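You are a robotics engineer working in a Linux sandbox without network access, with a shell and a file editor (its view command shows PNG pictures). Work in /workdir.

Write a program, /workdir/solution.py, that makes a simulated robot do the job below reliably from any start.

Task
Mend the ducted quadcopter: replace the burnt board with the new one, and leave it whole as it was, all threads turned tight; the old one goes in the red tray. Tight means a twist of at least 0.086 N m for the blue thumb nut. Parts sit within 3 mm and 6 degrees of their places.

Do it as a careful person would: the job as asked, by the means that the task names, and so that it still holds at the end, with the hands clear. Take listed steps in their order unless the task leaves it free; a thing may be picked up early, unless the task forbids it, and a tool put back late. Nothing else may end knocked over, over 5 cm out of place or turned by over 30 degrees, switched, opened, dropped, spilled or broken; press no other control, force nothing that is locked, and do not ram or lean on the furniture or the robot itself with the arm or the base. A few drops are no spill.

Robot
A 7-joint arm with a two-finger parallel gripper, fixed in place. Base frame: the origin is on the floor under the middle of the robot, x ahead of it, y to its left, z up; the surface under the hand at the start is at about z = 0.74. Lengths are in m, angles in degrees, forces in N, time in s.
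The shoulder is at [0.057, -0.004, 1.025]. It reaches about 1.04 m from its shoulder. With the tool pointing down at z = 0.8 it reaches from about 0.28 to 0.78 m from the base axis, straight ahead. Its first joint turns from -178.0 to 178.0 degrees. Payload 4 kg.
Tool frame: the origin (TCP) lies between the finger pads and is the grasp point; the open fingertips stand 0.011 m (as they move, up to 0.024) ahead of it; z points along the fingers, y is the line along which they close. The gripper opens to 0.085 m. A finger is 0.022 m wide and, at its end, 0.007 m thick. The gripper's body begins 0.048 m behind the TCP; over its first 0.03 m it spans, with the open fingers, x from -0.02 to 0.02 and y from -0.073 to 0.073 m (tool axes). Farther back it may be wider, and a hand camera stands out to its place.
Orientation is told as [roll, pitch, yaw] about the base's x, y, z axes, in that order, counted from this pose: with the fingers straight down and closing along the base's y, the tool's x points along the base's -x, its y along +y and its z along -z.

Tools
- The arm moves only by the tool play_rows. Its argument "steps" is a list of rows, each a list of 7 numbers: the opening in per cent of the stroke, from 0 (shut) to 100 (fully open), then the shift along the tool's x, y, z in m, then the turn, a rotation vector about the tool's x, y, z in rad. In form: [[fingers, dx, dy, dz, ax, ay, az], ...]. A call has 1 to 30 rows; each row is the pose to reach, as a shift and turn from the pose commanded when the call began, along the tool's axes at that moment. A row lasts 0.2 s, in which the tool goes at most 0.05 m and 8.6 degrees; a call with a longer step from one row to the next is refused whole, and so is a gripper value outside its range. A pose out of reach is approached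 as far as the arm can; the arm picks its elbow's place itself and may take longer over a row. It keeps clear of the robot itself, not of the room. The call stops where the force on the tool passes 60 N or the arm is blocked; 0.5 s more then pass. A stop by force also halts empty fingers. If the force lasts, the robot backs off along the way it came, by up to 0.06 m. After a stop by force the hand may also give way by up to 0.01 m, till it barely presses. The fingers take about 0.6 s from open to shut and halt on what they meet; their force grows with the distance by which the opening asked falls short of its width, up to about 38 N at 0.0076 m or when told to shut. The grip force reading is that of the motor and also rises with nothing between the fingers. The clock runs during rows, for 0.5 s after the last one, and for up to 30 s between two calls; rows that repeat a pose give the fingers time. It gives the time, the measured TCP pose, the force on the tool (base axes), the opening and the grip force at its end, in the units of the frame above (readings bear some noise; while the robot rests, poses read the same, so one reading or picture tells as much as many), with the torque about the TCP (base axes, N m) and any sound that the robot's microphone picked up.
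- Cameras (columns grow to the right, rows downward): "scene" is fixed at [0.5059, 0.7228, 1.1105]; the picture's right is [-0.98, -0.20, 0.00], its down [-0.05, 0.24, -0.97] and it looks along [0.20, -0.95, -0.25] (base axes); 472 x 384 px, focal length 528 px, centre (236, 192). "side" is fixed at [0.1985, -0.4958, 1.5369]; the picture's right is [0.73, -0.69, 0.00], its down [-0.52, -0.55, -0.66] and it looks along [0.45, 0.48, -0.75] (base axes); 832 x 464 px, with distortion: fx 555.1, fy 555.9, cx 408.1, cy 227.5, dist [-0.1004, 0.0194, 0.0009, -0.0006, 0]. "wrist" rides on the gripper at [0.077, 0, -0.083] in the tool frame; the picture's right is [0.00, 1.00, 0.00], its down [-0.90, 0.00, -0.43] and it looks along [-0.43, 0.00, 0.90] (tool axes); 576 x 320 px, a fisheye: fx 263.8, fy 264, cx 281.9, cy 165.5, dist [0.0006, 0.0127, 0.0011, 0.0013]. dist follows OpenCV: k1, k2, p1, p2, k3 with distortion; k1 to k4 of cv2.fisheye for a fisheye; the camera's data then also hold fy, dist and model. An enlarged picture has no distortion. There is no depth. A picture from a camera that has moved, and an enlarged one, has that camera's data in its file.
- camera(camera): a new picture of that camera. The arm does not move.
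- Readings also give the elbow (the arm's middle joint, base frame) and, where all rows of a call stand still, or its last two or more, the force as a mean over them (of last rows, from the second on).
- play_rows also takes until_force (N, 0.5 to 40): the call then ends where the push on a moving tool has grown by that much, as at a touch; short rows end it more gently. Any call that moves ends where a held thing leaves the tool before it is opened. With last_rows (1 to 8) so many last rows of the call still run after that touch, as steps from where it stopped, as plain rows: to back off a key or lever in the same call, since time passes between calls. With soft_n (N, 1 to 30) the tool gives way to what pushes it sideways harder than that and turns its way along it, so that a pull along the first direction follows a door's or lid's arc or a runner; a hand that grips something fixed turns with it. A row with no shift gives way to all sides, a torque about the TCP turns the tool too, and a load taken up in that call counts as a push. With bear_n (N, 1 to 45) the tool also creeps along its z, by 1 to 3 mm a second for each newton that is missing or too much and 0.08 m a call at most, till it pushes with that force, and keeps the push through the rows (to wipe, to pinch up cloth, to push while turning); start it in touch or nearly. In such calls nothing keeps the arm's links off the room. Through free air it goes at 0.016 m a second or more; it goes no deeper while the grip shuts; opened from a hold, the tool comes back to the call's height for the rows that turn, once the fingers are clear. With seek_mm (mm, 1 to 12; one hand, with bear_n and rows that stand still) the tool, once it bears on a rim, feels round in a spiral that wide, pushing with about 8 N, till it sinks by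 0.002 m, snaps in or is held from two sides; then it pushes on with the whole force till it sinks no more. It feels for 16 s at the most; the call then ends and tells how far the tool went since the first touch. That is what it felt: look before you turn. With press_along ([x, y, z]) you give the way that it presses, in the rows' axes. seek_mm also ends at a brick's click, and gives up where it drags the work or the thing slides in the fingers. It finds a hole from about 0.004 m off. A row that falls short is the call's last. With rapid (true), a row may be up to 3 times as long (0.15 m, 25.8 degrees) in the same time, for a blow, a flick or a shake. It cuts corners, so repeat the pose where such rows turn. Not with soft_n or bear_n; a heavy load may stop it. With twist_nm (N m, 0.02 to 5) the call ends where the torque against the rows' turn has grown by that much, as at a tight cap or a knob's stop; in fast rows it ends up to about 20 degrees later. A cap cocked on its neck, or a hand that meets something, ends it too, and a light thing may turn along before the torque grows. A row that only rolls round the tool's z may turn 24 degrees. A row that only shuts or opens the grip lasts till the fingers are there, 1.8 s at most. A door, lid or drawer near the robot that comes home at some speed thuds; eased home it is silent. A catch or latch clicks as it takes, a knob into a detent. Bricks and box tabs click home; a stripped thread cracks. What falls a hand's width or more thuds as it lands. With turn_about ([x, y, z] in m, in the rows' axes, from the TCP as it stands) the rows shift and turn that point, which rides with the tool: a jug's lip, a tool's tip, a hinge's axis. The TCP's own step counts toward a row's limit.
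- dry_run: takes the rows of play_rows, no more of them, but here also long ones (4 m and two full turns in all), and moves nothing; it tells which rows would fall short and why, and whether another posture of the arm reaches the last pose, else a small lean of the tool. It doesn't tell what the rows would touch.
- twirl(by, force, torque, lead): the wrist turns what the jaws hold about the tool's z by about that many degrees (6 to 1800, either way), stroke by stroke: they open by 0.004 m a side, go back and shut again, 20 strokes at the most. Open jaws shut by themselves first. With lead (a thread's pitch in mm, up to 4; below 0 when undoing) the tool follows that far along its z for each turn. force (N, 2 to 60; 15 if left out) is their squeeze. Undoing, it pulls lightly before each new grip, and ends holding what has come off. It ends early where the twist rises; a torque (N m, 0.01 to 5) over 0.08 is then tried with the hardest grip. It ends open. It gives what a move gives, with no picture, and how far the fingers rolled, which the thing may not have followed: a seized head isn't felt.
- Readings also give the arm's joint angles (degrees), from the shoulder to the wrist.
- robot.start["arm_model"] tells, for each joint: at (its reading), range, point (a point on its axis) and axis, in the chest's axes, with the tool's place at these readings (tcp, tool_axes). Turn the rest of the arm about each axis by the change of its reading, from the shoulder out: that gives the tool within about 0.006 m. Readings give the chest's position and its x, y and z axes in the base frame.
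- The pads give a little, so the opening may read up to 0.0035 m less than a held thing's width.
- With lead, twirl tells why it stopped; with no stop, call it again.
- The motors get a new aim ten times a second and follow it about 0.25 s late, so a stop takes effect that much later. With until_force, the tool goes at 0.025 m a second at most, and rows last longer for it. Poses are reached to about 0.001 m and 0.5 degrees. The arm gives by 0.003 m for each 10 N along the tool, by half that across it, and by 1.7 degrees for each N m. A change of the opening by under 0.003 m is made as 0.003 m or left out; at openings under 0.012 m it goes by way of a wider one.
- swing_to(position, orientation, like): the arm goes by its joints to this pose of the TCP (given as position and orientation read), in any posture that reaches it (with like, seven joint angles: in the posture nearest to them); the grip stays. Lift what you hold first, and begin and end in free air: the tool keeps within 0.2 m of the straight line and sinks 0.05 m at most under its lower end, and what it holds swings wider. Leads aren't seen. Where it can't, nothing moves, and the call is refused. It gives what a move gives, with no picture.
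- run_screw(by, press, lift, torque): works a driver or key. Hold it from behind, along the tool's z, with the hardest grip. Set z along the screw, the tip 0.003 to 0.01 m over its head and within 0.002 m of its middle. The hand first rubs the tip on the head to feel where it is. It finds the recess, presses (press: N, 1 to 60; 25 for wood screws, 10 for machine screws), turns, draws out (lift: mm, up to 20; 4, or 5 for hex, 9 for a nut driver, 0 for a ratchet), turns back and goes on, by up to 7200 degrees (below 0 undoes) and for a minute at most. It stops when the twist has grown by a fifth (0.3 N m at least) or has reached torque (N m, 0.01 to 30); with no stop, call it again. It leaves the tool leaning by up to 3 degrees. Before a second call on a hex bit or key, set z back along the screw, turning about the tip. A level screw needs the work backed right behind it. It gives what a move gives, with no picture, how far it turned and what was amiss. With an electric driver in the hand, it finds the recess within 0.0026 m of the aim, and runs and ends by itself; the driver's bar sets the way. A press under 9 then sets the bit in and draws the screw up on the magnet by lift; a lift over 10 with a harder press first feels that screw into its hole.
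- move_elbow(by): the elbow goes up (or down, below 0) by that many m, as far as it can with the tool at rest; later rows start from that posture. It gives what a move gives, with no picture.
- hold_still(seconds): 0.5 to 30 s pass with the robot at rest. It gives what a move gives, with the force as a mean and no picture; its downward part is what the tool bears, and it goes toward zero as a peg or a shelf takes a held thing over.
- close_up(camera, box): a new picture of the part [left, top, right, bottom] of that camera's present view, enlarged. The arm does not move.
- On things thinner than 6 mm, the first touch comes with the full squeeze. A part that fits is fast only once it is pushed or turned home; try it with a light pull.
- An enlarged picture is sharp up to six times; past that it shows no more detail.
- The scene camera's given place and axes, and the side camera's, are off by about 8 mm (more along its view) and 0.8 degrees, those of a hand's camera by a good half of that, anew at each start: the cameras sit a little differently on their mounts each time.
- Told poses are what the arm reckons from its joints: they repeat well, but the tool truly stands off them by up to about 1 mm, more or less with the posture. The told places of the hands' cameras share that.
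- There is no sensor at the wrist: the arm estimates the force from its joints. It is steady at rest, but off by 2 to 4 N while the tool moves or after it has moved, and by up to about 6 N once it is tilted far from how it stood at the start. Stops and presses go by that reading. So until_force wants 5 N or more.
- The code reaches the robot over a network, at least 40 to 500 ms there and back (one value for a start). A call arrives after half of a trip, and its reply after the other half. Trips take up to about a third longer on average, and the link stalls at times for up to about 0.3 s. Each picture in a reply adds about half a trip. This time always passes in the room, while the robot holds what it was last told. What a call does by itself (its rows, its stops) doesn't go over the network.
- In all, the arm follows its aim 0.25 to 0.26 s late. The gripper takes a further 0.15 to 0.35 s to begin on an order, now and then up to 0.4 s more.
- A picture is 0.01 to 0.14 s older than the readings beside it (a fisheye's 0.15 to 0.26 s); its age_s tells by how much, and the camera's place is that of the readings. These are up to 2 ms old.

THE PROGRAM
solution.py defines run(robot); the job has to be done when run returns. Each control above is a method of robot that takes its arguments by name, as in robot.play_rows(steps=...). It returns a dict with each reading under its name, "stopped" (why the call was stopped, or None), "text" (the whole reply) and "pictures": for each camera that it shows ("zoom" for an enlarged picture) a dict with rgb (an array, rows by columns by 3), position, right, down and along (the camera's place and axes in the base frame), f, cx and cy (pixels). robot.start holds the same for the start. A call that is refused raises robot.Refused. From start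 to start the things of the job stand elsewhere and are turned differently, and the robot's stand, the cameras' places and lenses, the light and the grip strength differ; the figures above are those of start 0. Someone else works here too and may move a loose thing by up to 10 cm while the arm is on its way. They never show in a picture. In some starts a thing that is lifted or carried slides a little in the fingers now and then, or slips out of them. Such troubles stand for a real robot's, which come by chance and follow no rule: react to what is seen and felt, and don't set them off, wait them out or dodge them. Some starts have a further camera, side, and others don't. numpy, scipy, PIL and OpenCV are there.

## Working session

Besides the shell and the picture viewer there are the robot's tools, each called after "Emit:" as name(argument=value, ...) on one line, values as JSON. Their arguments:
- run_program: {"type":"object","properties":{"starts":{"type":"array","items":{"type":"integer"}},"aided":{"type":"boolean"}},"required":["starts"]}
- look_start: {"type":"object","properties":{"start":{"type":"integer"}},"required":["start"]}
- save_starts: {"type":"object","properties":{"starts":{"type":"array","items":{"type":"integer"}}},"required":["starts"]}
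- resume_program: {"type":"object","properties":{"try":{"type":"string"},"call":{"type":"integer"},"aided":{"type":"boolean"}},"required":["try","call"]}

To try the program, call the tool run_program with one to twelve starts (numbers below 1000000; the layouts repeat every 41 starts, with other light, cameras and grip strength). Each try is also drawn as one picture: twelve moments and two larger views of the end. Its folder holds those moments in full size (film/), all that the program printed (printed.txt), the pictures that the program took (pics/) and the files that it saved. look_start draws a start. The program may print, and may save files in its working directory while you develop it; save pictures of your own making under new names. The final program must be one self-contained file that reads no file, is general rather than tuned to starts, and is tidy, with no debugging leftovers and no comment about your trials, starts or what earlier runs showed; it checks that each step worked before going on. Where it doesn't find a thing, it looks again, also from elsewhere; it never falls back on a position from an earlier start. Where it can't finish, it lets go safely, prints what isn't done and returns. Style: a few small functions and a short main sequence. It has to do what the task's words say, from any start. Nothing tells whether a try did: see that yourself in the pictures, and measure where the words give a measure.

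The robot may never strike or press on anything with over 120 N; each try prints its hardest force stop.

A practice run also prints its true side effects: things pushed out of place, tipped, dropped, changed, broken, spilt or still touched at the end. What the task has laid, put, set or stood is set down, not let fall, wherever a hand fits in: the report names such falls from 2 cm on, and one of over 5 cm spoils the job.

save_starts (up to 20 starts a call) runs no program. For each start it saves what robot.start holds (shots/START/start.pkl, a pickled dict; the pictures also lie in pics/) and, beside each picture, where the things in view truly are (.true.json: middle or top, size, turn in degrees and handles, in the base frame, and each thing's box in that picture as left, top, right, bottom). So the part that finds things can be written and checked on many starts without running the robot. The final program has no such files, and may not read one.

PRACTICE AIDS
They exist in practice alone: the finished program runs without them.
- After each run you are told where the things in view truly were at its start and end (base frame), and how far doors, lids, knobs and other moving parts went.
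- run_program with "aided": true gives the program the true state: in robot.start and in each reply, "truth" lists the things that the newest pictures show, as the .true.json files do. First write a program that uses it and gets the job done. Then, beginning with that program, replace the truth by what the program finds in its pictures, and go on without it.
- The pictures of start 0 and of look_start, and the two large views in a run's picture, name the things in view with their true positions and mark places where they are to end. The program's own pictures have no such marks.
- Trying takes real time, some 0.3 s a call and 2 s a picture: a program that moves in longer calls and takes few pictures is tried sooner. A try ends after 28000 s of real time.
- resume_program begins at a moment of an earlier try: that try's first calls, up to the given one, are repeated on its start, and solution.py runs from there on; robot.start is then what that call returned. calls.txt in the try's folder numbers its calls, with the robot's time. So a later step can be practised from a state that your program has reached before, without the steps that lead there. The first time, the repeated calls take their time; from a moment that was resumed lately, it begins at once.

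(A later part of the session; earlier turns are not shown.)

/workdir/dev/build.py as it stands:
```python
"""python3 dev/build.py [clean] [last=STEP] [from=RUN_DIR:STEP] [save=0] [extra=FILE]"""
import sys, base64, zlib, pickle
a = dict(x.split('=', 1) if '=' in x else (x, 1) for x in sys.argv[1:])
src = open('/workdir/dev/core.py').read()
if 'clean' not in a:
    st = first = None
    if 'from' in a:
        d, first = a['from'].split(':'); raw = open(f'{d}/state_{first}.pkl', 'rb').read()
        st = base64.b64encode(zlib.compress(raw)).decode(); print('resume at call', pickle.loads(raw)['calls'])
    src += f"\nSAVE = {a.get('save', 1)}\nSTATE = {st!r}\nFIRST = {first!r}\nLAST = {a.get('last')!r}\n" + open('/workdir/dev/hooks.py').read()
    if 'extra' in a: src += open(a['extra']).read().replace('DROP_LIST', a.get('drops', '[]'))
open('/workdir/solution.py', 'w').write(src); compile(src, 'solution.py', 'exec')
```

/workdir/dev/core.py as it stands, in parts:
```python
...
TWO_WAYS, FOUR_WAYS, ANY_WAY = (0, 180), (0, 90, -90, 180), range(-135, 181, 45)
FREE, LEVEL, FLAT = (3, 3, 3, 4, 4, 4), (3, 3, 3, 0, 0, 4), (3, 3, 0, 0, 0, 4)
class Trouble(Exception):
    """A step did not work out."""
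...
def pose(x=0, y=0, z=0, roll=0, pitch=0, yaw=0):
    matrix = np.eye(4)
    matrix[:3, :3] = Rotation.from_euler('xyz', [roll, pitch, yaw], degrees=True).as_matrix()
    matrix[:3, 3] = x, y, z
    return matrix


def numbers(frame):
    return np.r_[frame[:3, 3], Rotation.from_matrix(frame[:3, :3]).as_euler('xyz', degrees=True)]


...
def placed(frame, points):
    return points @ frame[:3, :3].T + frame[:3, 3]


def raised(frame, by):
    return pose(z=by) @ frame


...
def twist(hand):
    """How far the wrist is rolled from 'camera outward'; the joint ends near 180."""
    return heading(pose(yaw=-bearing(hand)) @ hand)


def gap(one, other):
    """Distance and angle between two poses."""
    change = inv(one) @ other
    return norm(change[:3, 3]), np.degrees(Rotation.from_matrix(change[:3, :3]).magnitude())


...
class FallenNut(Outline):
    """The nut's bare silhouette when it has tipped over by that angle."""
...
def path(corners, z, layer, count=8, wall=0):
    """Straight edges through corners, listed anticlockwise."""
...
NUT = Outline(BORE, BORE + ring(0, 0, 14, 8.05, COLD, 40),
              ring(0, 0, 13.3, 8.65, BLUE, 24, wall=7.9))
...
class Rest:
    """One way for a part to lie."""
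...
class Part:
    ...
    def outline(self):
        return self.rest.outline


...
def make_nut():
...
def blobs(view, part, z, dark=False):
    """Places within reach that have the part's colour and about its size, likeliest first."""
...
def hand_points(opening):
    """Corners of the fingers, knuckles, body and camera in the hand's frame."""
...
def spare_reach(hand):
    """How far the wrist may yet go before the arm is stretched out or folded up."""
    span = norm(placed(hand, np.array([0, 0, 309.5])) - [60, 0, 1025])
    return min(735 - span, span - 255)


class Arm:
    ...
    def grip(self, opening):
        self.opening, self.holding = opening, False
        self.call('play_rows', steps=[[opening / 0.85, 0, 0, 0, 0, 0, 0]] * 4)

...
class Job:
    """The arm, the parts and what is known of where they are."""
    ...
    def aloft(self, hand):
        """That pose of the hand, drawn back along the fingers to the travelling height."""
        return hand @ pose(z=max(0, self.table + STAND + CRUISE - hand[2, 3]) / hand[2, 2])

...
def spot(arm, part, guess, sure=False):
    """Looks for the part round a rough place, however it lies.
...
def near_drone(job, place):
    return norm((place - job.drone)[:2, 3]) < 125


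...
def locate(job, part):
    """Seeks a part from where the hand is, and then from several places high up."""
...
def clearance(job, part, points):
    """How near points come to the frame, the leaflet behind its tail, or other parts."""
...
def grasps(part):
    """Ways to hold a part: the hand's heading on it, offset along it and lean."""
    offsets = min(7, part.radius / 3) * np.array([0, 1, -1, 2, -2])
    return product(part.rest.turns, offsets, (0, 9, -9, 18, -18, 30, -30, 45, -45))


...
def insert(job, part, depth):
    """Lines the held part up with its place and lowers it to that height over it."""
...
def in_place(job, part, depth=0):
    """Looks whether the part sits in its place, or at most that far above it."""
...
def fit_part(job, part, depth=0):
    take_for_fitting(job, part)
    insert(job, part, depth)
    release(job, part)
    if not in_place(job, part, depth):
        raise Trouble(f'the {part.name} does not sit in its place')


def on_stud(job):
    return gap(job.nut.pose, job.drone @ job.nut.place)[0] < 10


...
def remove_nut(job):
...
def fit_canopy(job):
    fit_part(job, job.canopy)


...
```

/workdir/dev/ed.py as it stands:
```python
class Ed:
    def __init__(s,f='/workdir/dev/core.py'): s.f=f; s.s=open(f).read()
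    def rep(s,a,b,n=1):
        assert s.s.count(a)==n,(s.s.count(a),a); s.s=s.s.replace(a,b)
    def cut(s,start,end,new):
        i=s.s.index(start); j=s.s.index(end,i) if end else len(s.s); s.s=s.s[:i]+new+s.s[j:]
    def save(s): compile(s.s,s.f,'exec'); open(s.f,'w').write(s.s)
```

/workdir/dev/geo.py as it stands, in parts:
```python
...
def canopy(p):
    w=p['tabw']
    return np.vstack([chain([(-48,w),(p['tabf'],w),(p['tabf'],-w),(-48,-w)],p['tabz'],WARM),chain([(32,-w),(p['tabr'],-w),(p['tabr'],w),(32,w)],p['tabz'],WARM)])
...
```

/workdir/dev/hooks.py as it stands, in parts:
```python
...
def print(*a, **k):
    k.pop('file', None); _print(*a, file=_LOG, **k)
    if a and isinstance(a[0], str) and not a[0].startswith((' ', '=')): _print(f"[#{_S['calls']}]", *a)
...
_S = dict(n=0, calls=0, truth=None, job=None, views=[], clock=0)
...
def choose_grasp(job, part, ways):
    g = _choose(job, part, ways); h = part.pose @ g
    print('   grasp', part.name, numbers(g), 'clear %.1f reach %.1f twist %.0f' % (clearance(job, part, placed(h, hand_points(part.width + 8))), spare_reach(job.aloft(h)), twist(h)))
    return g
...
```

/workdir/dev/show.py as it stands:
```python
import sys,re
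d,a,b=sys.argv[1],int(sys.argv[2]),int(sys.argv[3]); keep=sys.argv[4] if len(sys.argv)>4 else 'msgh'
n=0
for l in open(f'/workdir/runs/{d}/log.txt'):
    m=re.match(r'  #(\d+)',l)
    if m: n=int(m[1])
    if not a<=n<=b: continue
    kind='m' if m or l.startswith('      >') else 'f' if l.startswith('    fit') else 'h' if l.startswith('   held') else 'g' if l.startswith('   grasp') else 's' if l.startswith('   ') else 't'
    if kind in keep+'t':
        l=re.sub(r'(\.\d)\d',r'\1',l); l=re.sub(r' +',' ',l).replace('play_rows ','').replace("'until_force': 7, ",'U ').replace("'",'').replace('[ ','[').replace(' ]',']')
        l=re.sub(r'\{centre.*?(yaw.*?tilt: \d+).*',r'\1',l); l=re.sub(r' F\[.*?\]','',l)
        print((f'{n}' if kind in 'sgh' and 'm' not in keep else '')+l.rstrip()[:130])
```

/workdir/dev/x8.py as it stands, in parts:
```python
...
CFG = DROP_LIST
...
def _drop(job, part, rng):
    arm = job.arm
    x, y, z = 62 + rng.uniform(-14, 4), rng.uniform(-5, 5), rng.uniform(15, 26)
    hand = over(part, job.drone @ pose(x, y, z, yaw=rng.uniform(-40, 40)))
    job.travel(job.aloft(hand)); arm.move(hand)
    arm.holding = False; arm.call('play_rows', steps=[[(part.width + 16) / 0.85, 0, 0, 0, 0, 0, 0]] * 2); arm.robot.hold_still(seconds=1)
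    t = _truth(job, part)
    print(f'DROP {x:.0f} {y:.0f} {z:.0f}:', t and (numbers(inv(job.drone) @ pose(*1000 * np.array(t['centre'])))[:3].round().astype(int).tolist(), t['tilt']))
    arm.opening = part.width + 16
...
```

```bash
cd /workdir && python3 - <<'E'
import sys; sys.path.insert(0,'dev')
from ed import Ed
e=Ed()
e.rep("TWO_WAYS, FOUR_WAYS, ANY_WAY = (0, 180), (0, 90, -90, 180), range(-135, 181, 45)",
      "TWO_WAYS, FOUR_WAYS, ASKEW = (0, 180), (0, 90, -90, 180), (45, -45, 135, -135)")
e.cut("def make_nut():","    return Part('nut'",'''def make_nut():
    any_way, all_round = FOUR_WAYS + ASKEW, range(0, 360, 10)
    rests = [Rest(NUT, range(1), any_way, slack=LEVEL, enough=0.62),
             Rest(FallenNut(54), all_round, TWO_WAYS + ASKEW, slack=FLAT, enough=0.8),
             Rest(FallenNut(90), all_round, any_way, slack=FLAT, enough=0.8),
             Rest(FallenNut(180), range(1), any_way, slack=FLAT, enough=0.8)]
''')
e.rep("5 * bool(turn % 90)","5 * (turn in ASKEW)")
e.rep("offsets = min(7, part.radius / 3) * np.array([0, 1, -1, 2, -2])","offsets = min(7, 0.4 * abs(part.outline.points[:, 0]).max()) * np.array([0, 1, -1, 2, -2])")
e.rep("way = [part.pose @ grasp @ pose(yaw=yaw) for yaw in","way = [part.pose @ pose(yaw=yaw) @ grasp for yaw in")
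e.save()
E
python3 - <<'E'
import sys; sys.path.insert(0,'/workdir/dev')
from off import *
import time
job=Job(FakeRobot); job.drone=pose(660,-65,786.7); job.canopy.pose=job.drone.copy(); job.tray.pose=pose(620,-315,740); job.new.pose=pose(686,71,740,yaw=60)
for name,p,f in [('corner',pose(36,-31,0,yaw=174),2),('wall',pose(37,-17,0,yaw=173),2),('tail',pose(35,5,0,yaw=-169),2),('duct',pose(-107,47,-46.8,yaw=-104),2),('duct2',pose(-107,-68,-46.8,yaw=14),2),('behind',pose(95,17,-46.8,yaw=158),2),('side',pose(64,-17,0,yaw=90),1),('free',pose(-140,55,-46.8),0)]:
    n=job.nut; n.pose=job.drone@p; n.fallen=f; n.tried=[]; print(name)
    for k in range(3):
        t=time.time(); g=choose_grasp(job,n,grasps(n)); h=n.pose@g; n.tried.append(g)
        pts=hand_points(n.width+8)
        print('   ',numbers(g),'room %.1f reach %.0f twist %.0f  %.1fs'%(clearance(job,n,np.vstack([placed(h@pose(z=b),pts) for b in (0,15,30,45)])),spare_reach(job.aloft(h)),twist(h),time.time()-t))
E
```

```text
corner
    [ -7.52   0.    25.76   0.     0.   180.  ] room 2.1 reach 70 twist 2  0.1s
    [  0.     0.    25.76   0.     0.   -45.  ] room 2.1 reach 77 twist 137  0.2s
    [ -0.    11.32  27.18   0.    -9.   -90.  ] room 0.1 reach 71 twist 93  0.2s
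wall
    [ -3.76   0.    25.76   0.     0.   180.  ] room 2.1 reach 74 twist -0  0.1s
    [ -3.76   0.    25.76   0.     0.   180.  ] room 2.1 reach 74 twist -0  0.2s
    [ -3.76   0.    25.76   0.     0.   180.  ] room 2.1 reach 74 twist -0  0.2s
tail
    [ -7.52   0.    25.76   0.     0.   180.  ] room -1.1 reach 75 twist 16  0.1s
    [ -7.52   0.    25.76   0.     0.   180.  ] room -1.1 reach 75 twist 16  0.2s
    [ -7.52   0.    25.76   0.     0.   180.  ] room -1.1 reach 75 twist 16  0.2s
duct
    [  5.32  -5.32  25.76   0.     0.   -45.  ] room -2.3 reach 228 twist -147  0.1s
    [-0.   -7.52 25.76  0.    0.   90.  ] room -3.2 reach 229 twist -12  0.2s
    [ 13.9  -13.9   28.01  -0.    30.   -45.  ] room -0.3 reach 88 twist -146  0.2s
duct2
    [-7.52  0.   25.76  0.    0.    0.  ] room 3.4 reach 212 twist 28  0.1s
    [-7.52  0.   25.76  0.    0.    0.  ] room 3.4 reach 212 twist 28  0.2s
    [-19.65   0.    28.01   0.   -30.     0.  ] room 5.1 reach 92 twist 28  0.2s
behind
    [-7.52  0.   25.76  0.    0.    0.  ] room -2.7 reach 18 twist 162  0.1s
    [-7.52  0.   25.76  0.    0.    0.  ] room -2.7 reach 18 twist 162  0.2s
    [  2.66  -2.66  25.76   0.     0.   -45.  ] room -11.0 reach 26 twist 116  0.2s
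side
    [ 0.    0.   25.76  0.    0.    0.  ] room 2.1 reach 52 twist 96  0.1s
    [ 0.    0.   25.76  0.    0.   45.  ] room 2.1 reach 52 twist 141  0.1s
    [  0.     0.    25.76   0.     0.   -45.  ] room 2.1 reach 52 twist 51  0.1s
free
    [ 0.    0.   25.76  0.    0.    0.  ] room 26.9 reach 226 twist 1  0.1s
    [-4.85 -4.85 25.76  0.    0.   45.  ] room 8.0 reach 221 twist 47  0.2s
    [ -4.85   4.85  25.76   0.     0.   -45.  ] room 7.1 reach 221 twist -44  0.2s
```

```bash
cd /workdir && python3 - <<'E'
import sys; sys.path.insert(0,'dev')
from ed import Ed
e=Ed('/workdir/dev/x8.py')
e.rep("    x, y, z = 62 + rng.uniform(-14, 4), rng.uniform(-5, 5), rng.uniform(15, 26)\n",
"""    k = _S['k'] = _S.get('k', 0) + 1
    if k <= CFG.get('aligned', 0): x, y, z = 62 + rng.uniform(-.8, .8), rng.uniform(-.8, .8), rng.uniform(14, 20)
    else: x, y, z = rng.uniform(42, 53), rng.uniform(-4, 4), rng.uniform(15, 22)
""")
e.save()
E
python3 dev/build.py extra=dev/x8.py "drops=dict(n=6,aligned=3,tries=4)"
```

```text
(no output)
```

Emit:
run_program(starts=[0,3,7,12,18,25,32,37], aided=true)

```text
start 0: the program ran to its end; ended at 782 s after 386 calls; force stops 0; side effects: none; picture: runs/040_start0/film.png
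truly, at the start (base frame, m): new board middle [0.686, 0.071, 0.744], turned 150.0 degrees; orange canopy middle [0.663, -0.065, 0.802], turned -90.0 degrees; blue thumb nut middle [0.722, -0.065, 0.797], turned -90.0 degrees; red tray top [0.62, -0.315, 0.743], turned -90.0 degrees; antistatic pad middle [0.61, 0.155, 0.744], turned -90.0 degrees
truly, at the end (base frame, m): new board middle [0.686, 0.071, 0.744], turned 150.0 degrees; orange canopy middle [0.481, -0.009, 0.755], turned -90.0 degrees; blue thumb nut middle [0.522, -0.009, 0.75], turned -22.0 degrees; burnt board middle [0.66, -0.065, 0.791], turned -90.0 degrees; red tray top [0.62, -0.315, 0.743], turned -90.0 degrees; antistatic pad middle [0.61, 0.155, 0.744], turned -90.0 degrees; red tray middle [0.62, -0.315, 0.752], turned -90.0 degrees
[#83] DROP 63 -0 19: ([62, 0, 15], 0)
[#112] DROP 63 -0 20: ([62, 0, 15], 0)
[#132] drop: the arm fell short of its goal
[#154] drop: the arm fell short of its goal
[#185] DROP 61 0 18: ([62, 0, 15], 0)
[#214] DROP 46 -3 16: ([45, -2, 10], 1)
[#258] DROP 50 -4 17: ([48, -15, 8], 90)
[#339] DROP 46 3 16: ([46, 4, 7], 0)
[#386] The quadcopter is mended.

start 3: the program ran to its end; ended at 528 s after 248 calls; force stops 0; side effects: none; picture: runs/040_start3/film.png
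truly, at the start (base frame, m): new board middle [0.649, 0.015, 0.744], turned 149.0 degrees; orange canopy middle [0.613, -0.115, 0.802], turned -90.0 degrees; blue thumb nut middle [0.672, -0.115, 0.797], turned -90.0 degrees; red tray top [0.57, -0.365, 0.743], turned -90.0 degrees; antistatic pad middle [0.56, 0.105, 0.744], turned -90.0 degrees
truly, at the end (base frame, m): new board middle [0.649, 0.015, 0.744], turned 149.0 degrees; orange canopy middle [0.612, -0.115, 0.802], turned -90.0 degrees; blue thumb nut middle [0.472, -0.171, 0.747], turned -172.0 degrees; red tray top [0.57, -0.365, 0.743], turned -90.0 degrees; antistatic pad middle [0.56, 0.105, 0.744], turned -90.0 degrees; leaflet middle [0.826, -0.119, 0.873], turned -87.0 degrees; red tray middle [0.57, -0.365, 0.752], turned -90.0 degrees
[#82] DROP 62 0 14: ([62, 0, 16], 0)
[#111] DROP 62 1 20: ([62, 0, 16], 0)
[#140] DROP 61 0 15: ([62, 0, 16], 0)
[#169] DROP 42 -4 20: ([43, -4, 11], 0)
[#194] DROP 44 -3 17: ([44, -4, 11], 0)
[#219] DROP 44 2 17: ([44, 1, 11], 0)
[#248] The quadcopter is mended.

start 7: the program ran to its end; ended at 514 s after 210 calls; force stops 0; side effects: none; picture: runs/040_start7/film.png
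truly, at the start (base frame, m): new board middle [0.604, 0.156, 0.744], turned -174.0 degrees; orange canopy middle [0.613, 0.035, 0.802], turned -90.0 degrees; blue thumb nut middle [0.672, 0.035, 0.797], turned -90.0 degrees; red tray top [0.57, -0.215, 0.743], turned -90.0 degrees; red tray middle [0.57, -0.215, 0.752], turned -90.0 degrees
truly, at the end (base frame, m): new board middle [0.604, 0.156, 0.744], turned -174.0 degrees; orange canopy middle [0.613, 0.035, 0.802], turned -90.0 degrees; blue thumb nut middle [0.672, 0.035, 0.802], turned 160.0 degrees; red tray top [0.57, -0.215, 0.743], turned -90.0 degrees; red tray middle [0.57, -0.215, 0.752], turned -90.0 degrees; leaflet middle [0.84, 0.049, 0.873], turned -96.0 degrees; antistatic pad middle [0.56, 0.255, 0.744], turned -90.0 degrees
[#81] DROP 61 1 15: ([62, 0, 15], 0)
[#110] DROP 62 -1 15: ([62, 0, 15], 0)
[#130] drop: the arm fell short of its goal
[#152] drop: the arm fell short of its goal
[#173] drop: the arm fell short of its goal
[#196] drop: the arm fell short of its goal
[#200] let_go: the arm fell short of its goal
[#210] Not done: trials

start 12: the program ran to its end; ended at 502 s after 169 calls; force stops 0; side effects: none; picture: runs/040_start12/film.png
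truly, at the start (base frame, m): new board middle [0.566, -0.092, 0.744], turned 78.0 degrees; orange canopy middle [0.713, -0.065, 0.802], turned -90.0 degrees; blue thumb nut middle [0.772, -0.065, 0.797], turned -90.0 degrees; red tray top [0.67, -0.315, 0.743], turned -90.0 degrees
truly, at the end (base frame, m): new board middle [0.566, -0.092, 0.744], turned 78.0 degrees; orange canopy middle [0.713, -0.065, 0.802], turned -90.0 degrees; blue thumb nut middle [0.772, -0.065, 0.801], turned 43.0 degrees; red tray top [0.67, -0.315, 0.743], turned -90.0 degrees; leaflet middle [0.933, -0.086, 0.873], turned -94.0 degrees; antistatic pad middle [0.66, 0.155, 0.744], turned -90.0 degrees; red tray middle [0.67, -0.315, 0.752], turned -90.0 degrees
[#81] DROP 63 -0 15: ([62, 0, 15], 0)
[#106] DROP 63 0 20: ([62, 0, 15], 0)
[#122] drop: the arm fell short of its goal
[#126] drop: the arm fell short of its goal
[#142] drop: the arm fell short of its goal
[#164] drop: the arm fell short of its goal
[#169] Not done: trials

start 18: the program ran to its end; ended at 672 s after 397 calls; force stops 0; side effects: none; picture: runs/040_start18/film.png
truly, at the start (base frame, m): new board middle [0.717, 0.107, 0.751], turned -128.0 degrees; orange canopy middle [0.663, -0.065, 0.802], turned -90.0 degrees; blue thumb nut middle [0.722, -0.065, 0.797], turned -90.0 degrees; red tray top [0.62, -0.315, 0.743], turned -90.0 degrees; antistatic pad middle [0.675, 0.125, 0.744], turned -88.0 degrees
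truly, at the end (base frame, m): new board middle [0.717, 0.107, 0.751], turned -128.0 degrees; orange canopy middle [0.663, -0.065, 0.802], turned -90.0 degrees; red tray top [0.62, -0.315, 0.743], turned -90.0 degrees
[#80] DROP 62 0 20: ([63, 0, 16], 0)
[#109] DROP 62 0 16: ([63, 0, 16], 0)
[#138] DROP 62 0 14: ([87, -46, -38], 90)
[#217] drop: the nut is nowhere to be seen
[#276] drop: the nut is nowhere to be seen
[#336] drop: the nut is nowhere to be seen
[#394] drop: the nut is nowhere to be seen
[#397] Not done: trials

start 25: the program ran to its end; ended at 800 s after 404 calls; force stops 0; side effects: none; picture: runs/040_start25/film.png
truly, at the start (base frame, m): new board middle [0.609, 0.292, 0.744], turned -84.0 degrees; orange canopy middle [0.663, -0.015, 0.802], turned -90.0 degrees; blue thumb nut middle [0.722, -0.015, 0.797], turned -90.0 degrees; red tray top [0.62, -0.265, 0.743], turned -90.0 degrees; antistatic pad middle [0.61, 0.205, 0.744], turned -90.0 degrees
truly, at the end (base frame, m): new board middle [0.609, 0.292, 0.744], turned -84.0 degrees; orange canopy middle [0.662, -0.015, 0.802], turned -90.0 degrees; blue thumb nut middle [0.743, 0.046, 0.748], turned 81.0 degrees; red tray top [0.62, -0.265, 0.743], turned -90.0 degrees; leaflet middle [0.868, -0.108, 0.873], turned -85.0 degrees; antistatic pad middle [0.61, 0.205, 0.744], turned -90.0 degrees; red tray middle [0.62, -0.265, 0.752], turned -90.0 degrees
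[#83] DROP 62 -0 16: ([62, 0, 15], 0)
[#138] DROP 61 -0 20: ([62, 0, 15], 0)
[#168] DROP 62 1 14: ([62, 0, 15], 0)
[#200] DROP 44 3 16: ([46, 4, 10], 0)
[#226] DROP 50 3 19: ([50, 3, 10], 0)
[#251] DROP 43 -2 17: ([82, 61, -39], 90)
[#294] <lambda>: the nut cannot be gripped
[#330] <lambda>: the nut cannot be gripped
[#367] <lambda>: the nut cannot be gripped
[#401] <lambda>: the nut cannot be gripped
[#404] Not done: trials

start 32: the program ran to its end; ended at 608 s after 319 calls; force stops 0; side effects: none; picture: runs/040_start32/film.png
truly, at the start (base frame, m): new board middle [0.748, 0.155, 0.744], turned 127.0 degrees; orange canopy middle [0.713, -0.015, 0.802], turned -90.0 degrees; blue thumb nut middle [0.772, -0.015, 0.797], turned -90.0 degrees; red tray top [0.67, -0.265, 0.743], turned -90.0 degrees
truly, at the end (base frame, m): new board middle [0.748, 0.155, 0.744], turned 127.0 degrees; orange canopy middle [0.713, -0.015, 0.802], turned -90.0 degrees; blue thumb nut middle [0.784, -0.085, 0.747], turned 31.0 degrees; red tray top [0.67, -0.265, 0.743], turned -90.0 degrees
[#80] DROP 62 -1 15: ([74, -70, -40], 180)
[#139] recover: the nut is nowhere to be seen
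[#198] recover: the nut is nowhere to be seen
[#256] recover: the nut is nowhere to be seen
[#316] recover: the nut is nowhere to be seen
[#319] Not done: trials

start 37: the program ran to its end; ended at 445 s after 182 calls; force stops 0; side effects: none; picture: runs/040_start37/film.png
truly, at the start (base frame, m): new board middle [0.489, 0.072, 0.744], turned 87.0 degrees; orange canopy middle [0.613, 0.035, 0.802], turned -90.0 degrees; blue thumb nut middle [0.672, 0.035, 0.797], turned -90.0 degrees; red tray top [0.57, -0.215, 0.743], turned -90.0 degrees; antistatic pad middle [0.56, 0.255, 0.744], turned -90.0 degrees
truly, at the end (base frame, m): new board middle [0.489, 0.072, 0.744], turned 87.0 degrees; orange canopy middle [0.613, 0.035, 0.802], turned -90.0 degrees; blue thumb nut middle [0.672, 0.035, 0.802], turned 117.0 degrees; red tray top [0.57, -0.215, 0.743], turned -90.0 degrees; leaflet middle [0.845, 0.031, 0.873], turned -92.0 degrees; antistatic pad middle [0.56, 0.255, 0.744], turned -90.0 degrees; red tray middle [0.57, -0.215, 0.752], turned -90.0 degrees
[#83] DROP 62 -0 15: ([64, 0, 16], 0)
[#103] drop: the arm fell short of its goal
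[#124] drop: the arm fell short of its goal
[#147] drop: the arm fell short of its goal
[#177] drop: the arm fell short of its goal
[#182] Not done: trials
```

```bash
cd /workdir; python3 dev/build.py clean; python3 dev/show.py 040_start7 110 135 msgh | cut -c1-170; grep -h "out of reach" runs/040_start{7,12,37,0}/log.txt | cut -c40-200 | sed 's/row [0-9]*//g; s/short by.*//' | sort | uniq -c
```

```text
 #111 t363 {n: 4, g: 41} -> [61.5 -1.2 40.8 0.3 -0.3 21.9] w41.3 g0 j[4, 52, 3, 65, -3, 62, 21]
 #112 t364 {n: 1, g: 41} -> [61.1 -1.6 68.4 0.3 -0.3 21.9] w41.3 g0 j[4, 50, 3, 64, -3, 66, 21]
 #113 t366 {n: 5, g: 41} -> [-20.0 70.3 129.5 -0.3 0. 0.2] w41.3 g0 j[17, 37, 11, 78, -7, 65, -6]
 #115 t368 {n: 5, g: 41} -> [-19.8 -69.9 129.5 -0. 0.1 -0.0] w41.3 g0 j[2, 36, 11, 80, -7, 64, 10]
 nut seen rest0 [671.8 34.9 794.2 0. 0. 2.9] yaw: 168.0, tilt: 0
 grasp nut [0. 0. 25.7 0. 0. 0.] clear 9.4 reach 106.5 twist -0
 #118 t372 {n: 5, g: 41} -> [61.7 0.3 68.5 -0.1 0.3 2.7] w41.3 g0 j[8, 51, 9, 63, -8, 67, 4]
 #119 t374 {n: 4, g: 26} -> [61.5 0.5 68.3 -0. -0.2 2.7] w25.4 g0 j[8, 50, 9, 64, -8, 66, 5]
 nut seen rest0 [672.2 34.7 794.6 0. 0. 2.9] yaw: 168.0, tilt: 0
 #121 t375 {U n: 2, g: 26} -> [62.6 -0.2 62.4 0. 0.3 2.7] w25.4 g0 j[7, 51, 9, 63, -8, 66, 5]
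 nut seen rest0 [672.1 35.0 794.5 0. 0. 2.9] yaw: 168.0, tilt: 0
 #123 t377 {U n: 4, g: 26} -> [61.7 0.4 45.7 0. -0.1 2.7] w25.4 g0 j[7, 52, 9, 65, -8, 64, 5]
 #124 t380 {U n: 7, g: 26} -> [62.2 0.1 33.0 0. -0.1 2.7] w25.4 g0 j[7, 53, 9, 66, -8, 62, 5]
 #125 t383 {U n: 13, g: 26} -> [62.5 0.6 33.2 0.1 0.1 92.7] w25.4 g0 j[-3, 54, -13, 64, 12, 63, 82]
 #126 t385 {n: 4, g: 0} -> [62.0 0.8 32.7 0.2 0. 92.7] w17.2 g31 j[-3, 54, -13, 64, 12, 63, 82]
 #127 t387 {n: 4, g: 26} -> [62.0 0.8 32.7 0.2 0. 92.7] w26.1 g0 j[-3, 54, -13, 64, 12, 63, 82]
 #128 t390 {U n: 12, g: 26} -> [62.0 -0.0 34.6 0.2 0. 2.7] w26.1 g0 j[7, 53, 9, 65, -8, 62, 5]
 #129 t392 {n: 4, g: 0} -> [61.9 0.1 34.1 0.2 0. 2.9] w17.2 g31 j[7, 53, 9, 65, -8, 62, 5]
 #130 t394 {n: 4, g: 0} -> [61.3 0.0 36.4 0.1 0.5 2.9] w16.8 g31 j[7, 53, 9, 65, -8, 63, 5]
drop: the arm fell short of its goal
 #131 t395 {n: 1, g: 0} -> [59.1 -0.1 43.5 0.1 0.9 2.8] w16.4 g30 j[7, 52, 9, 64, -8, 65, 5]
 #132 t396 {n: 7, g: 0} -> [54.5 0.1 64.1 0.2 0.1 2.8] w0.0 g24 j[8, 50, 9, 66, -8, 65, 5]
 > stopped in row 1: the held thing left the tool; the commanded pose is now the measured one
 #133 t398 {n: 4, g: 8} -> [54.8 0.2 63.6 0.1 0. 2.9] w8.2 g0 j[8, 50, 9, 66, -8, 65, 5]
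 #134 t399 {n: 1, g: 8} -> [54.2 0.4 68.7 0.1 0. 2.8] w8.2 g0 j[8, 50, 9, 66, -8, 65, 5]
 #135 t400 {n: 5, g: 8} -> [-19.9 69.5 130.3 0.2 -0. -0.1] w8.2 g0 j[17, 37, 10, 78, -7, 65, -6]
      1  as the arm can:  (: joint 4 at its end (1 is at the shoulder); 
```

```bash
cd /workdir && python3 dev/show.py 040_start0 339 386 msgh | cut -c1-150; python3 dev/show.py 040_start0 26 62 m | cut -c1-150 | grep -A3 twirl
```

```text
 #340 t715 {n: 4, g: 42} -> [46.3 3.2 41.8 -0.3 0.3 -18.1] w41.6 g0 j[-5, 58, 0, 52, 0, 70, -13]
 > stops so far: 1
 #341 t716 {n: 1, g: 42} -> [46.7 3.8 67.5 -0.3 0.4 -18.1] w41.6 g0 j[-5, 57, 0, 50, 0, 73, -13]
 > stops so far: 1
 #342 t717 {n: 4, g: 42} -> [-20.5 69.8 130.2 -0.2 -0.3 0.0] w41.6 g0 j[-2, 43, -5, 68, 4, 69, -3]
 > stops so far: 1
 #344 t720 {n: 5, g: 42} -> [-20.0 -70.8 129.5 -0.1 0.3 0.0] w41.6 g0 j[-15, 45, -4, 63, 3, 72, 11]
 > stops so far: 1
 nut NOT seen rest0 yaw: -45.0, tilt: 0
 nut seen rest2 [707.8 -65.4 795.5 0. 0. -25.2] yaw: -45.0, tilt: 0
 grasp nut [7.5 0. 25.7 0. 0. 0.] clear 4.6 reach 62.2 twist -20
 #347 t723 {n: 4, g: 42} -> [54.8 -2.7 68.6 0.2 0. -25.6] w41.6 g0 j[-5, 58, 2, 48, -2, 74, -19]
 > stops so far: 1
 #348 t725 {n: 4, g: 26} -> [55.0 -3.4 68.6 0.3 -0.1 -25.4] w25.6 g0 j[-6, 58, 2, 48, -2, 74, -18]
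 > stops so far: 1
 nut seen rest0 [706.7 -61.2 786.5 0. 0. -19.1] yaw: -45.0, tilt: 0
 #350 t727 {U n: 3, g: 26} -> [53.6 1.0 54.2 -0.2 -0.1 -19.1] w25.6 g0 j[-5, 58, 1, 50, -1, 72, -13]
 > stops so far: 1
 nut seen rest0 [706.8 -61.3 786.4 0. 0. -19.1] yaw: -45.0, tilt: 0
 #352 t729 {U n: 4, g: 26} -> [53.1 0.6 38.1 -0.1 -0.1 -19.1] w25.6 g0 j[-5, 59, 1, 51, -1, 70, -13]
 > stops so far: 1
 #353 t731 {U n: 7, g: 26} -> [54.3 0.7 25.8 0.1 0.1 -18.7] w25.6 g0 j[-6, 60, 1, 51, -1, 69, -13]
 > stops so far: 1
 #354 t733 {n: 4, g: 0} -> [54.3 0.7 25.7 0.1 0.1 -18.7] w16.7 g38 j[-6, 60, 1, 51, -1, 69, -13]
 > stops so far: 1
 #355 t735 {n: 4, g: 0} -> [54.0 0.8 42.6 0.1 0.1 -18.7] w16.7 g38 j[-6, 59, 1, 50, -1, 71, -13]
 > stops so far: 1
 held [-8.3 -0.1 -25.2 -0.1 -0.0 -0.3] was [-8.1 -0.2 -25.9 -0.1 -0.1 -0.3]
 #357 t736 {n: 1, g: 0} -> [53.6 0.3 54.3 0.1 0.1 -18.7] w16.7 g38 j[-6, 58, 1, 50, -1, 72, -13]
 > stops so far: 1
 #358 t738 {n: 6, g: 0} -> [-122.7 -2.5 30.4 0.1 0.1 -18.7] w16.7 g38 j[-8, 39, 0, 97, 0, 44, -10]
 > stops so far: 1
 #359 t740 {n: 3, g: 0} -> [-128.8 55.9 29.9 0. 0.1 -0.6] w16.7 g38 j[-4, 38, -4, 99, 4, 43, -3]
 > stops so far: 1
 #360 t742 {U n: 8, g: 0} -> [-130.1 55.6 -9.5 0. 0.1 -0.7] w16.7 g38 j[-4, 42, -4, 101, 4, 37, -3]
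 > stops so far: 1
 held [-8.3 -0.1 -25.2 -0.0 -0.0 -0.3] was [-8.3 -0.1 -25.2 -0.1 -0.0 -0.3]
 #362 t745 {U n: 12, g: 0} -> [-130. 55.5 -18.7 0.5 0.2 -0.8] w16.7 g38 j[-4, 43, -4, 101, 4, 36, -3]
 > stops so far: 1
 > stopped in row 10: the force on the tool changed by as much as was asked; the commanded pose now lies on the rows line, as far 
 #363 t747 {n: 4, g: 26} -> [-130. 55.5 -18.7 0.5 0.2 -0.8] w25.6 g0 j[-4, 43, -4, 101, 4, 36, -3]
 > stops so far: 1
 #364 t749 {n: 6, g: 26} -> [-130. 55.1 68.1 0.5 0.1 -0.8] w25.6 g0 j[-5, 34, -5, 97, 3, 49, -2]
 > stops so far: 1
 nut seen rest0 [521.8 -8.6 742.4 0. 0. -1.2] yaw: -21.0, tilt: 0
 grasp nut [0. 0. 25.7 0. 0. 0.] clear 25.4 reach 227.4 twist -0
 #366 t750 {n: 1, g: 26} -> [-139. 55.2 68.5 0. 0. -1.2] w25.6 g0 j[-4, 33, -5, 99, 3, 48, -3]
 > stops so far: 1
 #367 t752 {n: 4, g: 26} -> [-138.8 55.0 68.0 0. 0.1 -1.2] w25.6 g0 j[-4, 33, -5, 99, 3, 48, -3]
 > stops so far: 1
 nut seen rest0 [521.7 -8.6 742.4 0. 0. -1.2] yaw: -21.0, tilt: 0
 #369 t756 {U n: 12, g: 26} -> [-139. 56.5 10.2 0. 0.1 -1.2] w25.6 g0 j[-4, 39, -4, 102, 4, 39, -4]
 > stops so far: 1
 nut seen rest0 [521.6 -8.4 742.5 0. 0. -1.2] yaw: -21.0, tilt: 0
 #371 t758 {U n: 4, g: 26} -> [-138.1 55.5 -6.0 0. 0.1 -1.2] w25.6 g0 j[-4, 41, -4, 102, 4, 37, -4]
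 > stops so far: 1
 #372 t760 {U n: 7, g: 26} -> [-138.6 55.4 -18.0 0.1 -0.4 -1.2] w25.6 g0 j[-4, 42, -4, 103, 4, 34, -4]
 > stops so far: 1
 #373 t762 {n: 4, g: 0} -> [-138.6 55.5 -17.9 0.1 -0.4 -1.2] w16.7 g38 j[-4, 42, -4, 103, 4, 34, -4]
 > stops so far: 1
 #374 t764 {n: 11, g: 0} -> [-138.4 55.3 23.2 0.1 -0.4 -1.2] w16.7 g38 j[-4, 38, -4, 102, 4, 40, -3]
 > stops so far: 1
 held [-0.3 -0.0 -26.1 -0.0 0.3 0.0] was [-0.3 0.2 -26.0 -0.1 0.4 0.0]
 #376 t766 {n: 1, g: 0} -> [-138.2 55.7 30.4 0.1 -0.5 -1.2] w16.7 g38 j[-4, 37, -4, 102, 4, 41, -3]
 > stops so far: 1
 #377 t767 {n: 1, g: 0} -> [-139. 55.3 31.6 0. 0.1 -0.7] w16.7 g37 j[-4, 37, -4, 101, 4, 42, -3]
 > stops so far: 1
 #378 t769 {U n: 9, g: 0} -> [-137.5 55.3 -9.3 0.1 -0.3 -0.7] w16.7 g38 j[-4, 41, -4, 103, 4, 36, -3]
 > stops so far: 1
 held [-0.4 -0.1 -26.0 -0.0 0.3 0.0] was [-0.3 -0.0 -26.1 -0.0 0.3 0.0]
 #380 t772 {U n: 12, g: 0} -> [-137.7 55.6 -18.1 0.1 -0.4 -1.3] w16.7 g37 j[-4, 42, -4, 103, 4, 34, -4]
 > stops so far: 1
 > stopped in row 11: the force on the tool changed by as much as was asked; the commanded pose now lies on the rows line, as far 
 #381 t775 {n: 4, g: 26} -> [-137.7 55.6 -18.1 0.1 -0.4 -1.3] w25.6 g0 j[-4, 42, -4, 103, 4, 34, -4]
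 > stops so far: 1
 #382 t777 {n: 6, g: 26} -> [-138.8 55.0 68.4 0.1 -0.5 -1.3] w25.6 g0 j[-4, 33, -4, 100, 3, 47, -3]
 > stops so far: 1
 nut seen rest0 [522.4 -8.8 742.4 0. 0. -1.3] yaw: -22.0, tilt: 0
===== let_go after call 383 cpu 26
 #384 t779 {n: 4, g: 34} -> [-138.8 55.1 67.9 -0.4 -0.5 -1.2] w33.6 g0 j[-4, 33, -4, 100, 4, 47, -3]
 > stops so far: 1
 #385 t780 {n: 1, g: 34} -> [-138.8 55.1 67.9 -0.4 -0.5 -1.2] w33.6 g0 j[-4, 33, -4, 100, 4, 47, -3]
 > stops so far: 1
 #386 t782 {n: 7, g: 34} -> [-163.0 14.4 253.3 0.5 -15.2 -5.4] w33.6 g0 j[-10, 9, -4, 100, 0, 56, 2]
 > stops so far: 1
The quadcopter is mended.
 #35 t137 twirl {by: -1440, lead: -0.8, force: 35} -> [62.1 0.3 33.4 1. -0.3 169.9] w27.9 g0 j[-15, 64, -30, 46, 29, 75, 162]
 > fingers rolled: -890.0
 > strokes: 6
 #36 t138 {n: 2, g: 0} -> [62.2 0.5 68.5 1. -0.3 169.9] w0.0 g31 j[-15, 62, -31, 44, 28, 80, 163]
--
 #44 t228 twirl {by: -1440, lead: -0.8, force: 35} -> [61.8 0.0 34.6 0.1 0.5 169.7] w26.8 g0 j[-16, 64, -31, 48, 29, 74, 162]
 > fingers rolled: -890.0
 > strokes: 6
 #45 t229 {n: 2, g: 0} -> [61.3 0.5 68.2 0. 0.6 169.7] w0.0 g30 j[-16, 62, -31, 46, 28, 77, 163]
--
 #53 t285 twirl {by: -1440, lead: -0.8, force: 35} -> [61.9 0.1 41.3 0.2 0. 169.7] w16.7 g37 j[-16, 64, -31, 46, 28, 75, 163]
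 > fingers rolled: -530.0
 > strokes: 4
 > stopped: it has come off its thread and is still held
```

```bash
cd /workdir && python3 dev/show.py 040_start0 258 300 msg | grep -v "stops so far" | cut -c1-140 | head -48
python3 - <<'E'
import sys; sys.path.insert(0,'dev')
from ed import Ed
e=Ed()
e.rep("""        if 'come off' in job.arm.stopped:
            return job.arm.grip(0)
""","""        if 'come off' in job.arm.stopped:
            return job.arm.grip(0)
        job.arm.grip(job.nut.width + 10)
""")
e.cut("    below_top = 4\n","def locate(job, part):","""    below_top, levels = 6, job.drone[2, 3] + part.place[2, 3] + 12 * np.arange(-2, 3)
    pairs = [pair for z in levels
             for pair in product(*(blobs(view, part, z - below_top) for view in views))
             if near_drone(job, pair[0]) and gap(*pair)[0] < 6]
    if not pairs:
        return False
    guess, _ = min(pairs, key=lambda pair: gap(*pair)[0])
    return spot(job.arm, part, raised(guess, below_top), sure=True)


""")
e.rep("""    if not on_stud(job):
        fit_part(job, nut, 5.5)
""","""    if not on_stud(job):
        if not in_place(job, job.canopy):
            fit_canopy(job)
        fit_part(job, nut, 5.5)
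""")
e.rep("""    if not in_place(job, nut):
        remove_nut(job)
        raise Trouble('the nut did not run down to the canopy')
""","""    if not (in_place(job, nut) and in_place(job, job.canopy)):
        remove_nut(job)
        raise Trouble('the nut does not hold the canopy down')
""")
e.save()
E
grep -n "^def tighten_nut" -A18 dev/core.py
```

```text
 #259 t583 {n: 4, g: 42} -> [50.0 -3.7 43.8 -0.3 -0.5 2.5] w41.6 g0 j[-2, 58, 10, 53, -8, 70, 13]
 #260 t584 {n: 1, g: 42} -> [49.8 -3.4 67.3 -0.3 -0.4 2.5] w41.6 g0 j[-2, 56, 10, 51, -8, 72, 13]
 #261 t586 {n: 5, g: 42} -> [-20.3 68.9 131.3 -0.1 -0.2 -0.0] w41.6 g0 j[6, 42, 12, 68, -9, 70, 5]
 #263 t588 {n: 5, g: 42} -> [-19.7 -69.1 128.0 0.7 0. 0.0] w41.6 g0 j[-8, 45, 11, 63, -9, 73, 19]
 #264 t588 {n: 1, g: 42} -> [-19.5 -70.1 130.6 -0.5 -0.1 0.0] w41.6 g0 j[-7, 45, 12, 64, -8, 72, 18]
 nut NOT seen rest0 yaw: -24.0, tilt: 90
 nut NOT seen rest0 yaw: -24.0, tilt: 90
 nut NOT seen rest0 yaw: -24.0, tilt: 90
 nut NOT seen rest0 yaw: -24.0, tilt: 90
 nut NOT seen rest0 yaw: -24.0, tilt: 90
 nut seen rest2 [708.8 -78.1 786.5 0. 0. 65.9] yaw: -24.0, tilt: 90
 grasp nut [0. -3.7 25.7 0. 0. -90.] clear 2.1 reach 63.3 twist -18
 #272 t597 {n: 4, g: 42} -> [52.3 -14.2 67.8 0.1 0.1 -23.9] w41.6 g0 j[-1, 58, 16, 49, -14, 75, -10]
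 #273 t599 {n: 4, g: 26} -> [51.2 -15.1 67.6 0. 0.2 -23.9] w25.6 g0 j[-1, 58, 16, 49, -14, 75, -10]
 nut seen rest2 [708.8 -77.3 786.5 0. 0. 64.5] yaw: -24.0, tilt: 90
 #275 t601 {U n: 3, g: 26} -> [51.8 -14.0 54.5 0. 0.2 -25.2] w25.6 g0 j[-1, 59, 16, 50, -15, 74, -11]
 nut seen rest2 [709.0 -77.3 786.5 0. 0. 64.0] yaw: -24.0, tilt: 90
 #277 t603 {U n: 4, g: 26} -> [52.2 -14.6 38.3 0.3 -0.3 -26.2] w25.6 g0 j[-1, 59, 16, 52, -15, 70, -12]
 #278 t605 {U n: 7, g: 26} -> [53.0 -14.0 36.3 0.1 0.1 -25.6] w25.6 g0 j[-1, 60, 16, 51, -15, 71, -12]
 > stopped in row 6: the force on the tool changed by as much as was asked; the commanded pose now lies on the rows line, as far a
 grasp nut [2.6 -2.6 25.7 0. 0. -45.] clear 2.1 reach 63.4 twist 25
 #279 t606 {n: 2, g: 26} -> [53.1 -14.6 68.5 0.1 0. -25.6] w25.6 g0 j[-1, 58, 16, 49, -14, 75, -12]
 #280 t608 {n: 6, g: 26} -> [51.7 -11.4 67.0 -0.2 0. 19.2] w25.6 g0 j[-4, 57, 7, 49, -6, 74, 29]
 #281 t610 {n: 4, g: 26} -> [51.7 -11.4 67.0 -0.2 0.1 19.1] w25.6 g0 j[-4, 57, 7, 49, -6, 74, 29]
 nut seen rest2 [709.1 -77.4 786.5 0. 0. 65.0] yaw: -24.0, tilt: 90
 #283 t611 {U n: 3, g: 26} -> [52.4 -11.3 54.6 -0.2 0.1 20.1] w25.6 g0 j[-4, 58, 7, 50, -6, 72, 30]
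 nut seen rest2 [709.1 -77.4 786.5 0. 0. 64.0] yaw: -24.0, tilt: 90
 #285 t613 {U n: 4, g: 26} -> [52.4 -12.1 37.9 0.1 0. 18.8] w25.6 g0 j[-4, 59, 7, 51, -6, 71, 29]
 #286 t616 {U n: 7, g: 26} -> [51.6 -11.6 25.7 0.1 0. 18.8] w25.6 g0 j[-4, 60, 7, 52, -6, 69, 29]
 #287 t617 {n: 4, g: 0} -> [52.0 -11.5 25.9 0.1 0. 19.2] w19.2 g38 j[-4, 60, 7, 51, -6, 69, 29]
 #288 t619 {n: 5, g: 0} -> [52.6 -11.4 41.5 0.1 0. 19.1] w19.2 g38 j[-4, 59, 7, 50, -6, 71, 29]
 #289 t620 {n: 1, g: 0} -> [51.6 -11.5 52.5 0.1 0. 19.1] w19.2 g38 j[-4, 58, 7, 50, -6, 72, 29]
 #290 t622 {n: 7, g: 0} -> [-126.3 2.3 30.8 0.1 -0.1 19.2] w19.2 g38 j[-4, 38, 6, 98, -6, 44, 32]
 #291 t624 {n: 4, g: 0} -> [-201.6 57.5 31.4 0. 0.3 44.1] w19.2 g38 j[-1, 31, 0, 113, 1, 36, 44]
 #292 t626 {U n: 9, g: 0} -> [-202.5 57.3 7.5 0. -0.2 43.9] w19.2 g38 j[-2, 34, -1, 115, 1, 31, 45]
 > stopped in row 8: the force on the tool changed by as much as was asked; the commanded pose now lies on the rows line, as far a
 #293 t628 {U n: 22, g: 0} -> [-201.6 57.5 7.5 0.1 -0.2 43.9] w19.2 g38 j[-2, 34, -1, 115, 0, 31, 45]
 > stopped in row 4: the force on the tool changed by as much as was asked; the commanded pose now lies on the rows line, as far a
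 #294 t628 {n: 1, g: 0} -> [-202.3 57.1 31.1 0.1 -0.2 43.9] w19.2 g38 j[-2, 31, -1, 114, 1, 35, 45]
 #295 t630 {n: 5, g: 0} -> [-197.9 -83.6 30.6 0.1 0. 27.0] w19.2 g38 j[-19, 34, 2, 108, -2, 38, 50]
 #296 t633 {U n: 8, g: 0} -> [-197.9 -83.6 -8.7 0.1 0. 27.1] w19.2 g38 j[-19, 38, 2, 110, -2, 32, 50]
 #297 t636 {U n: 13, g: 0} -> [-197.9 -83.8 -21.5 0.1 0. 27.1] w19.2 g38 j[-19, 40, 2, 110, -3, 30, 50]
 > stopped in row 13: the force on the tool changed by as much as was asked; the commanded pose now lies on the rows line, as far 
 #298 t638 {n: 4, g: 26} -> [-197.8 -83.9 -21.5 0.1 0. 27.1] w25.6 g0 j[-19, 40, 2, 110, -3, 30, 50]
 #299 t640 {n: 6, g: 26} -> [-197.7 -84.2 68.1 0. 0. 27.1] w25.6 g0 j[-19, 30, 2, 106, -2, 44, 49]
 nut seen rest2 [458.8 -150.0 739.7 0. 0. 73.1] yaw: -17.0, tilt: 90
 grasp nut [12.1 0. 28.0 0. 30. 0.] clear 33.5 reach 220.4 twist 90
1108:def tighten_nut(job):
1109-    arm, nut = job.arm, job.nut
1110-    if not on_stud(job):
1111-        if not in_place(job, job.canopy):
1112-            fit_canopy(job)
1113-        fit_part(job, nut, 5.5)
1114-    grip_nut(job, 5.5)
1115-    screw_down(job, 4)
1116-    screw_down(job, 2)
1117-    arm.grip(nut.width + 10)
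1118-    if not (in_place(job, nut) and in_place(job, job.canopy)):
1119-        remove_nut(job)
1120-        raise Trouble('the nut does not hold the canopy down')
1121-
1122-
1123-def lower_anyhow(job, part):
1124-    """Brings the held part down onto bare table with the hand upright, however it then lies."""
1125-    spot = free_spot(job, part, 25, [])
1126-    hand = spot @ pose(z=fingertips(part.width), yaw=bearing(spot))
```

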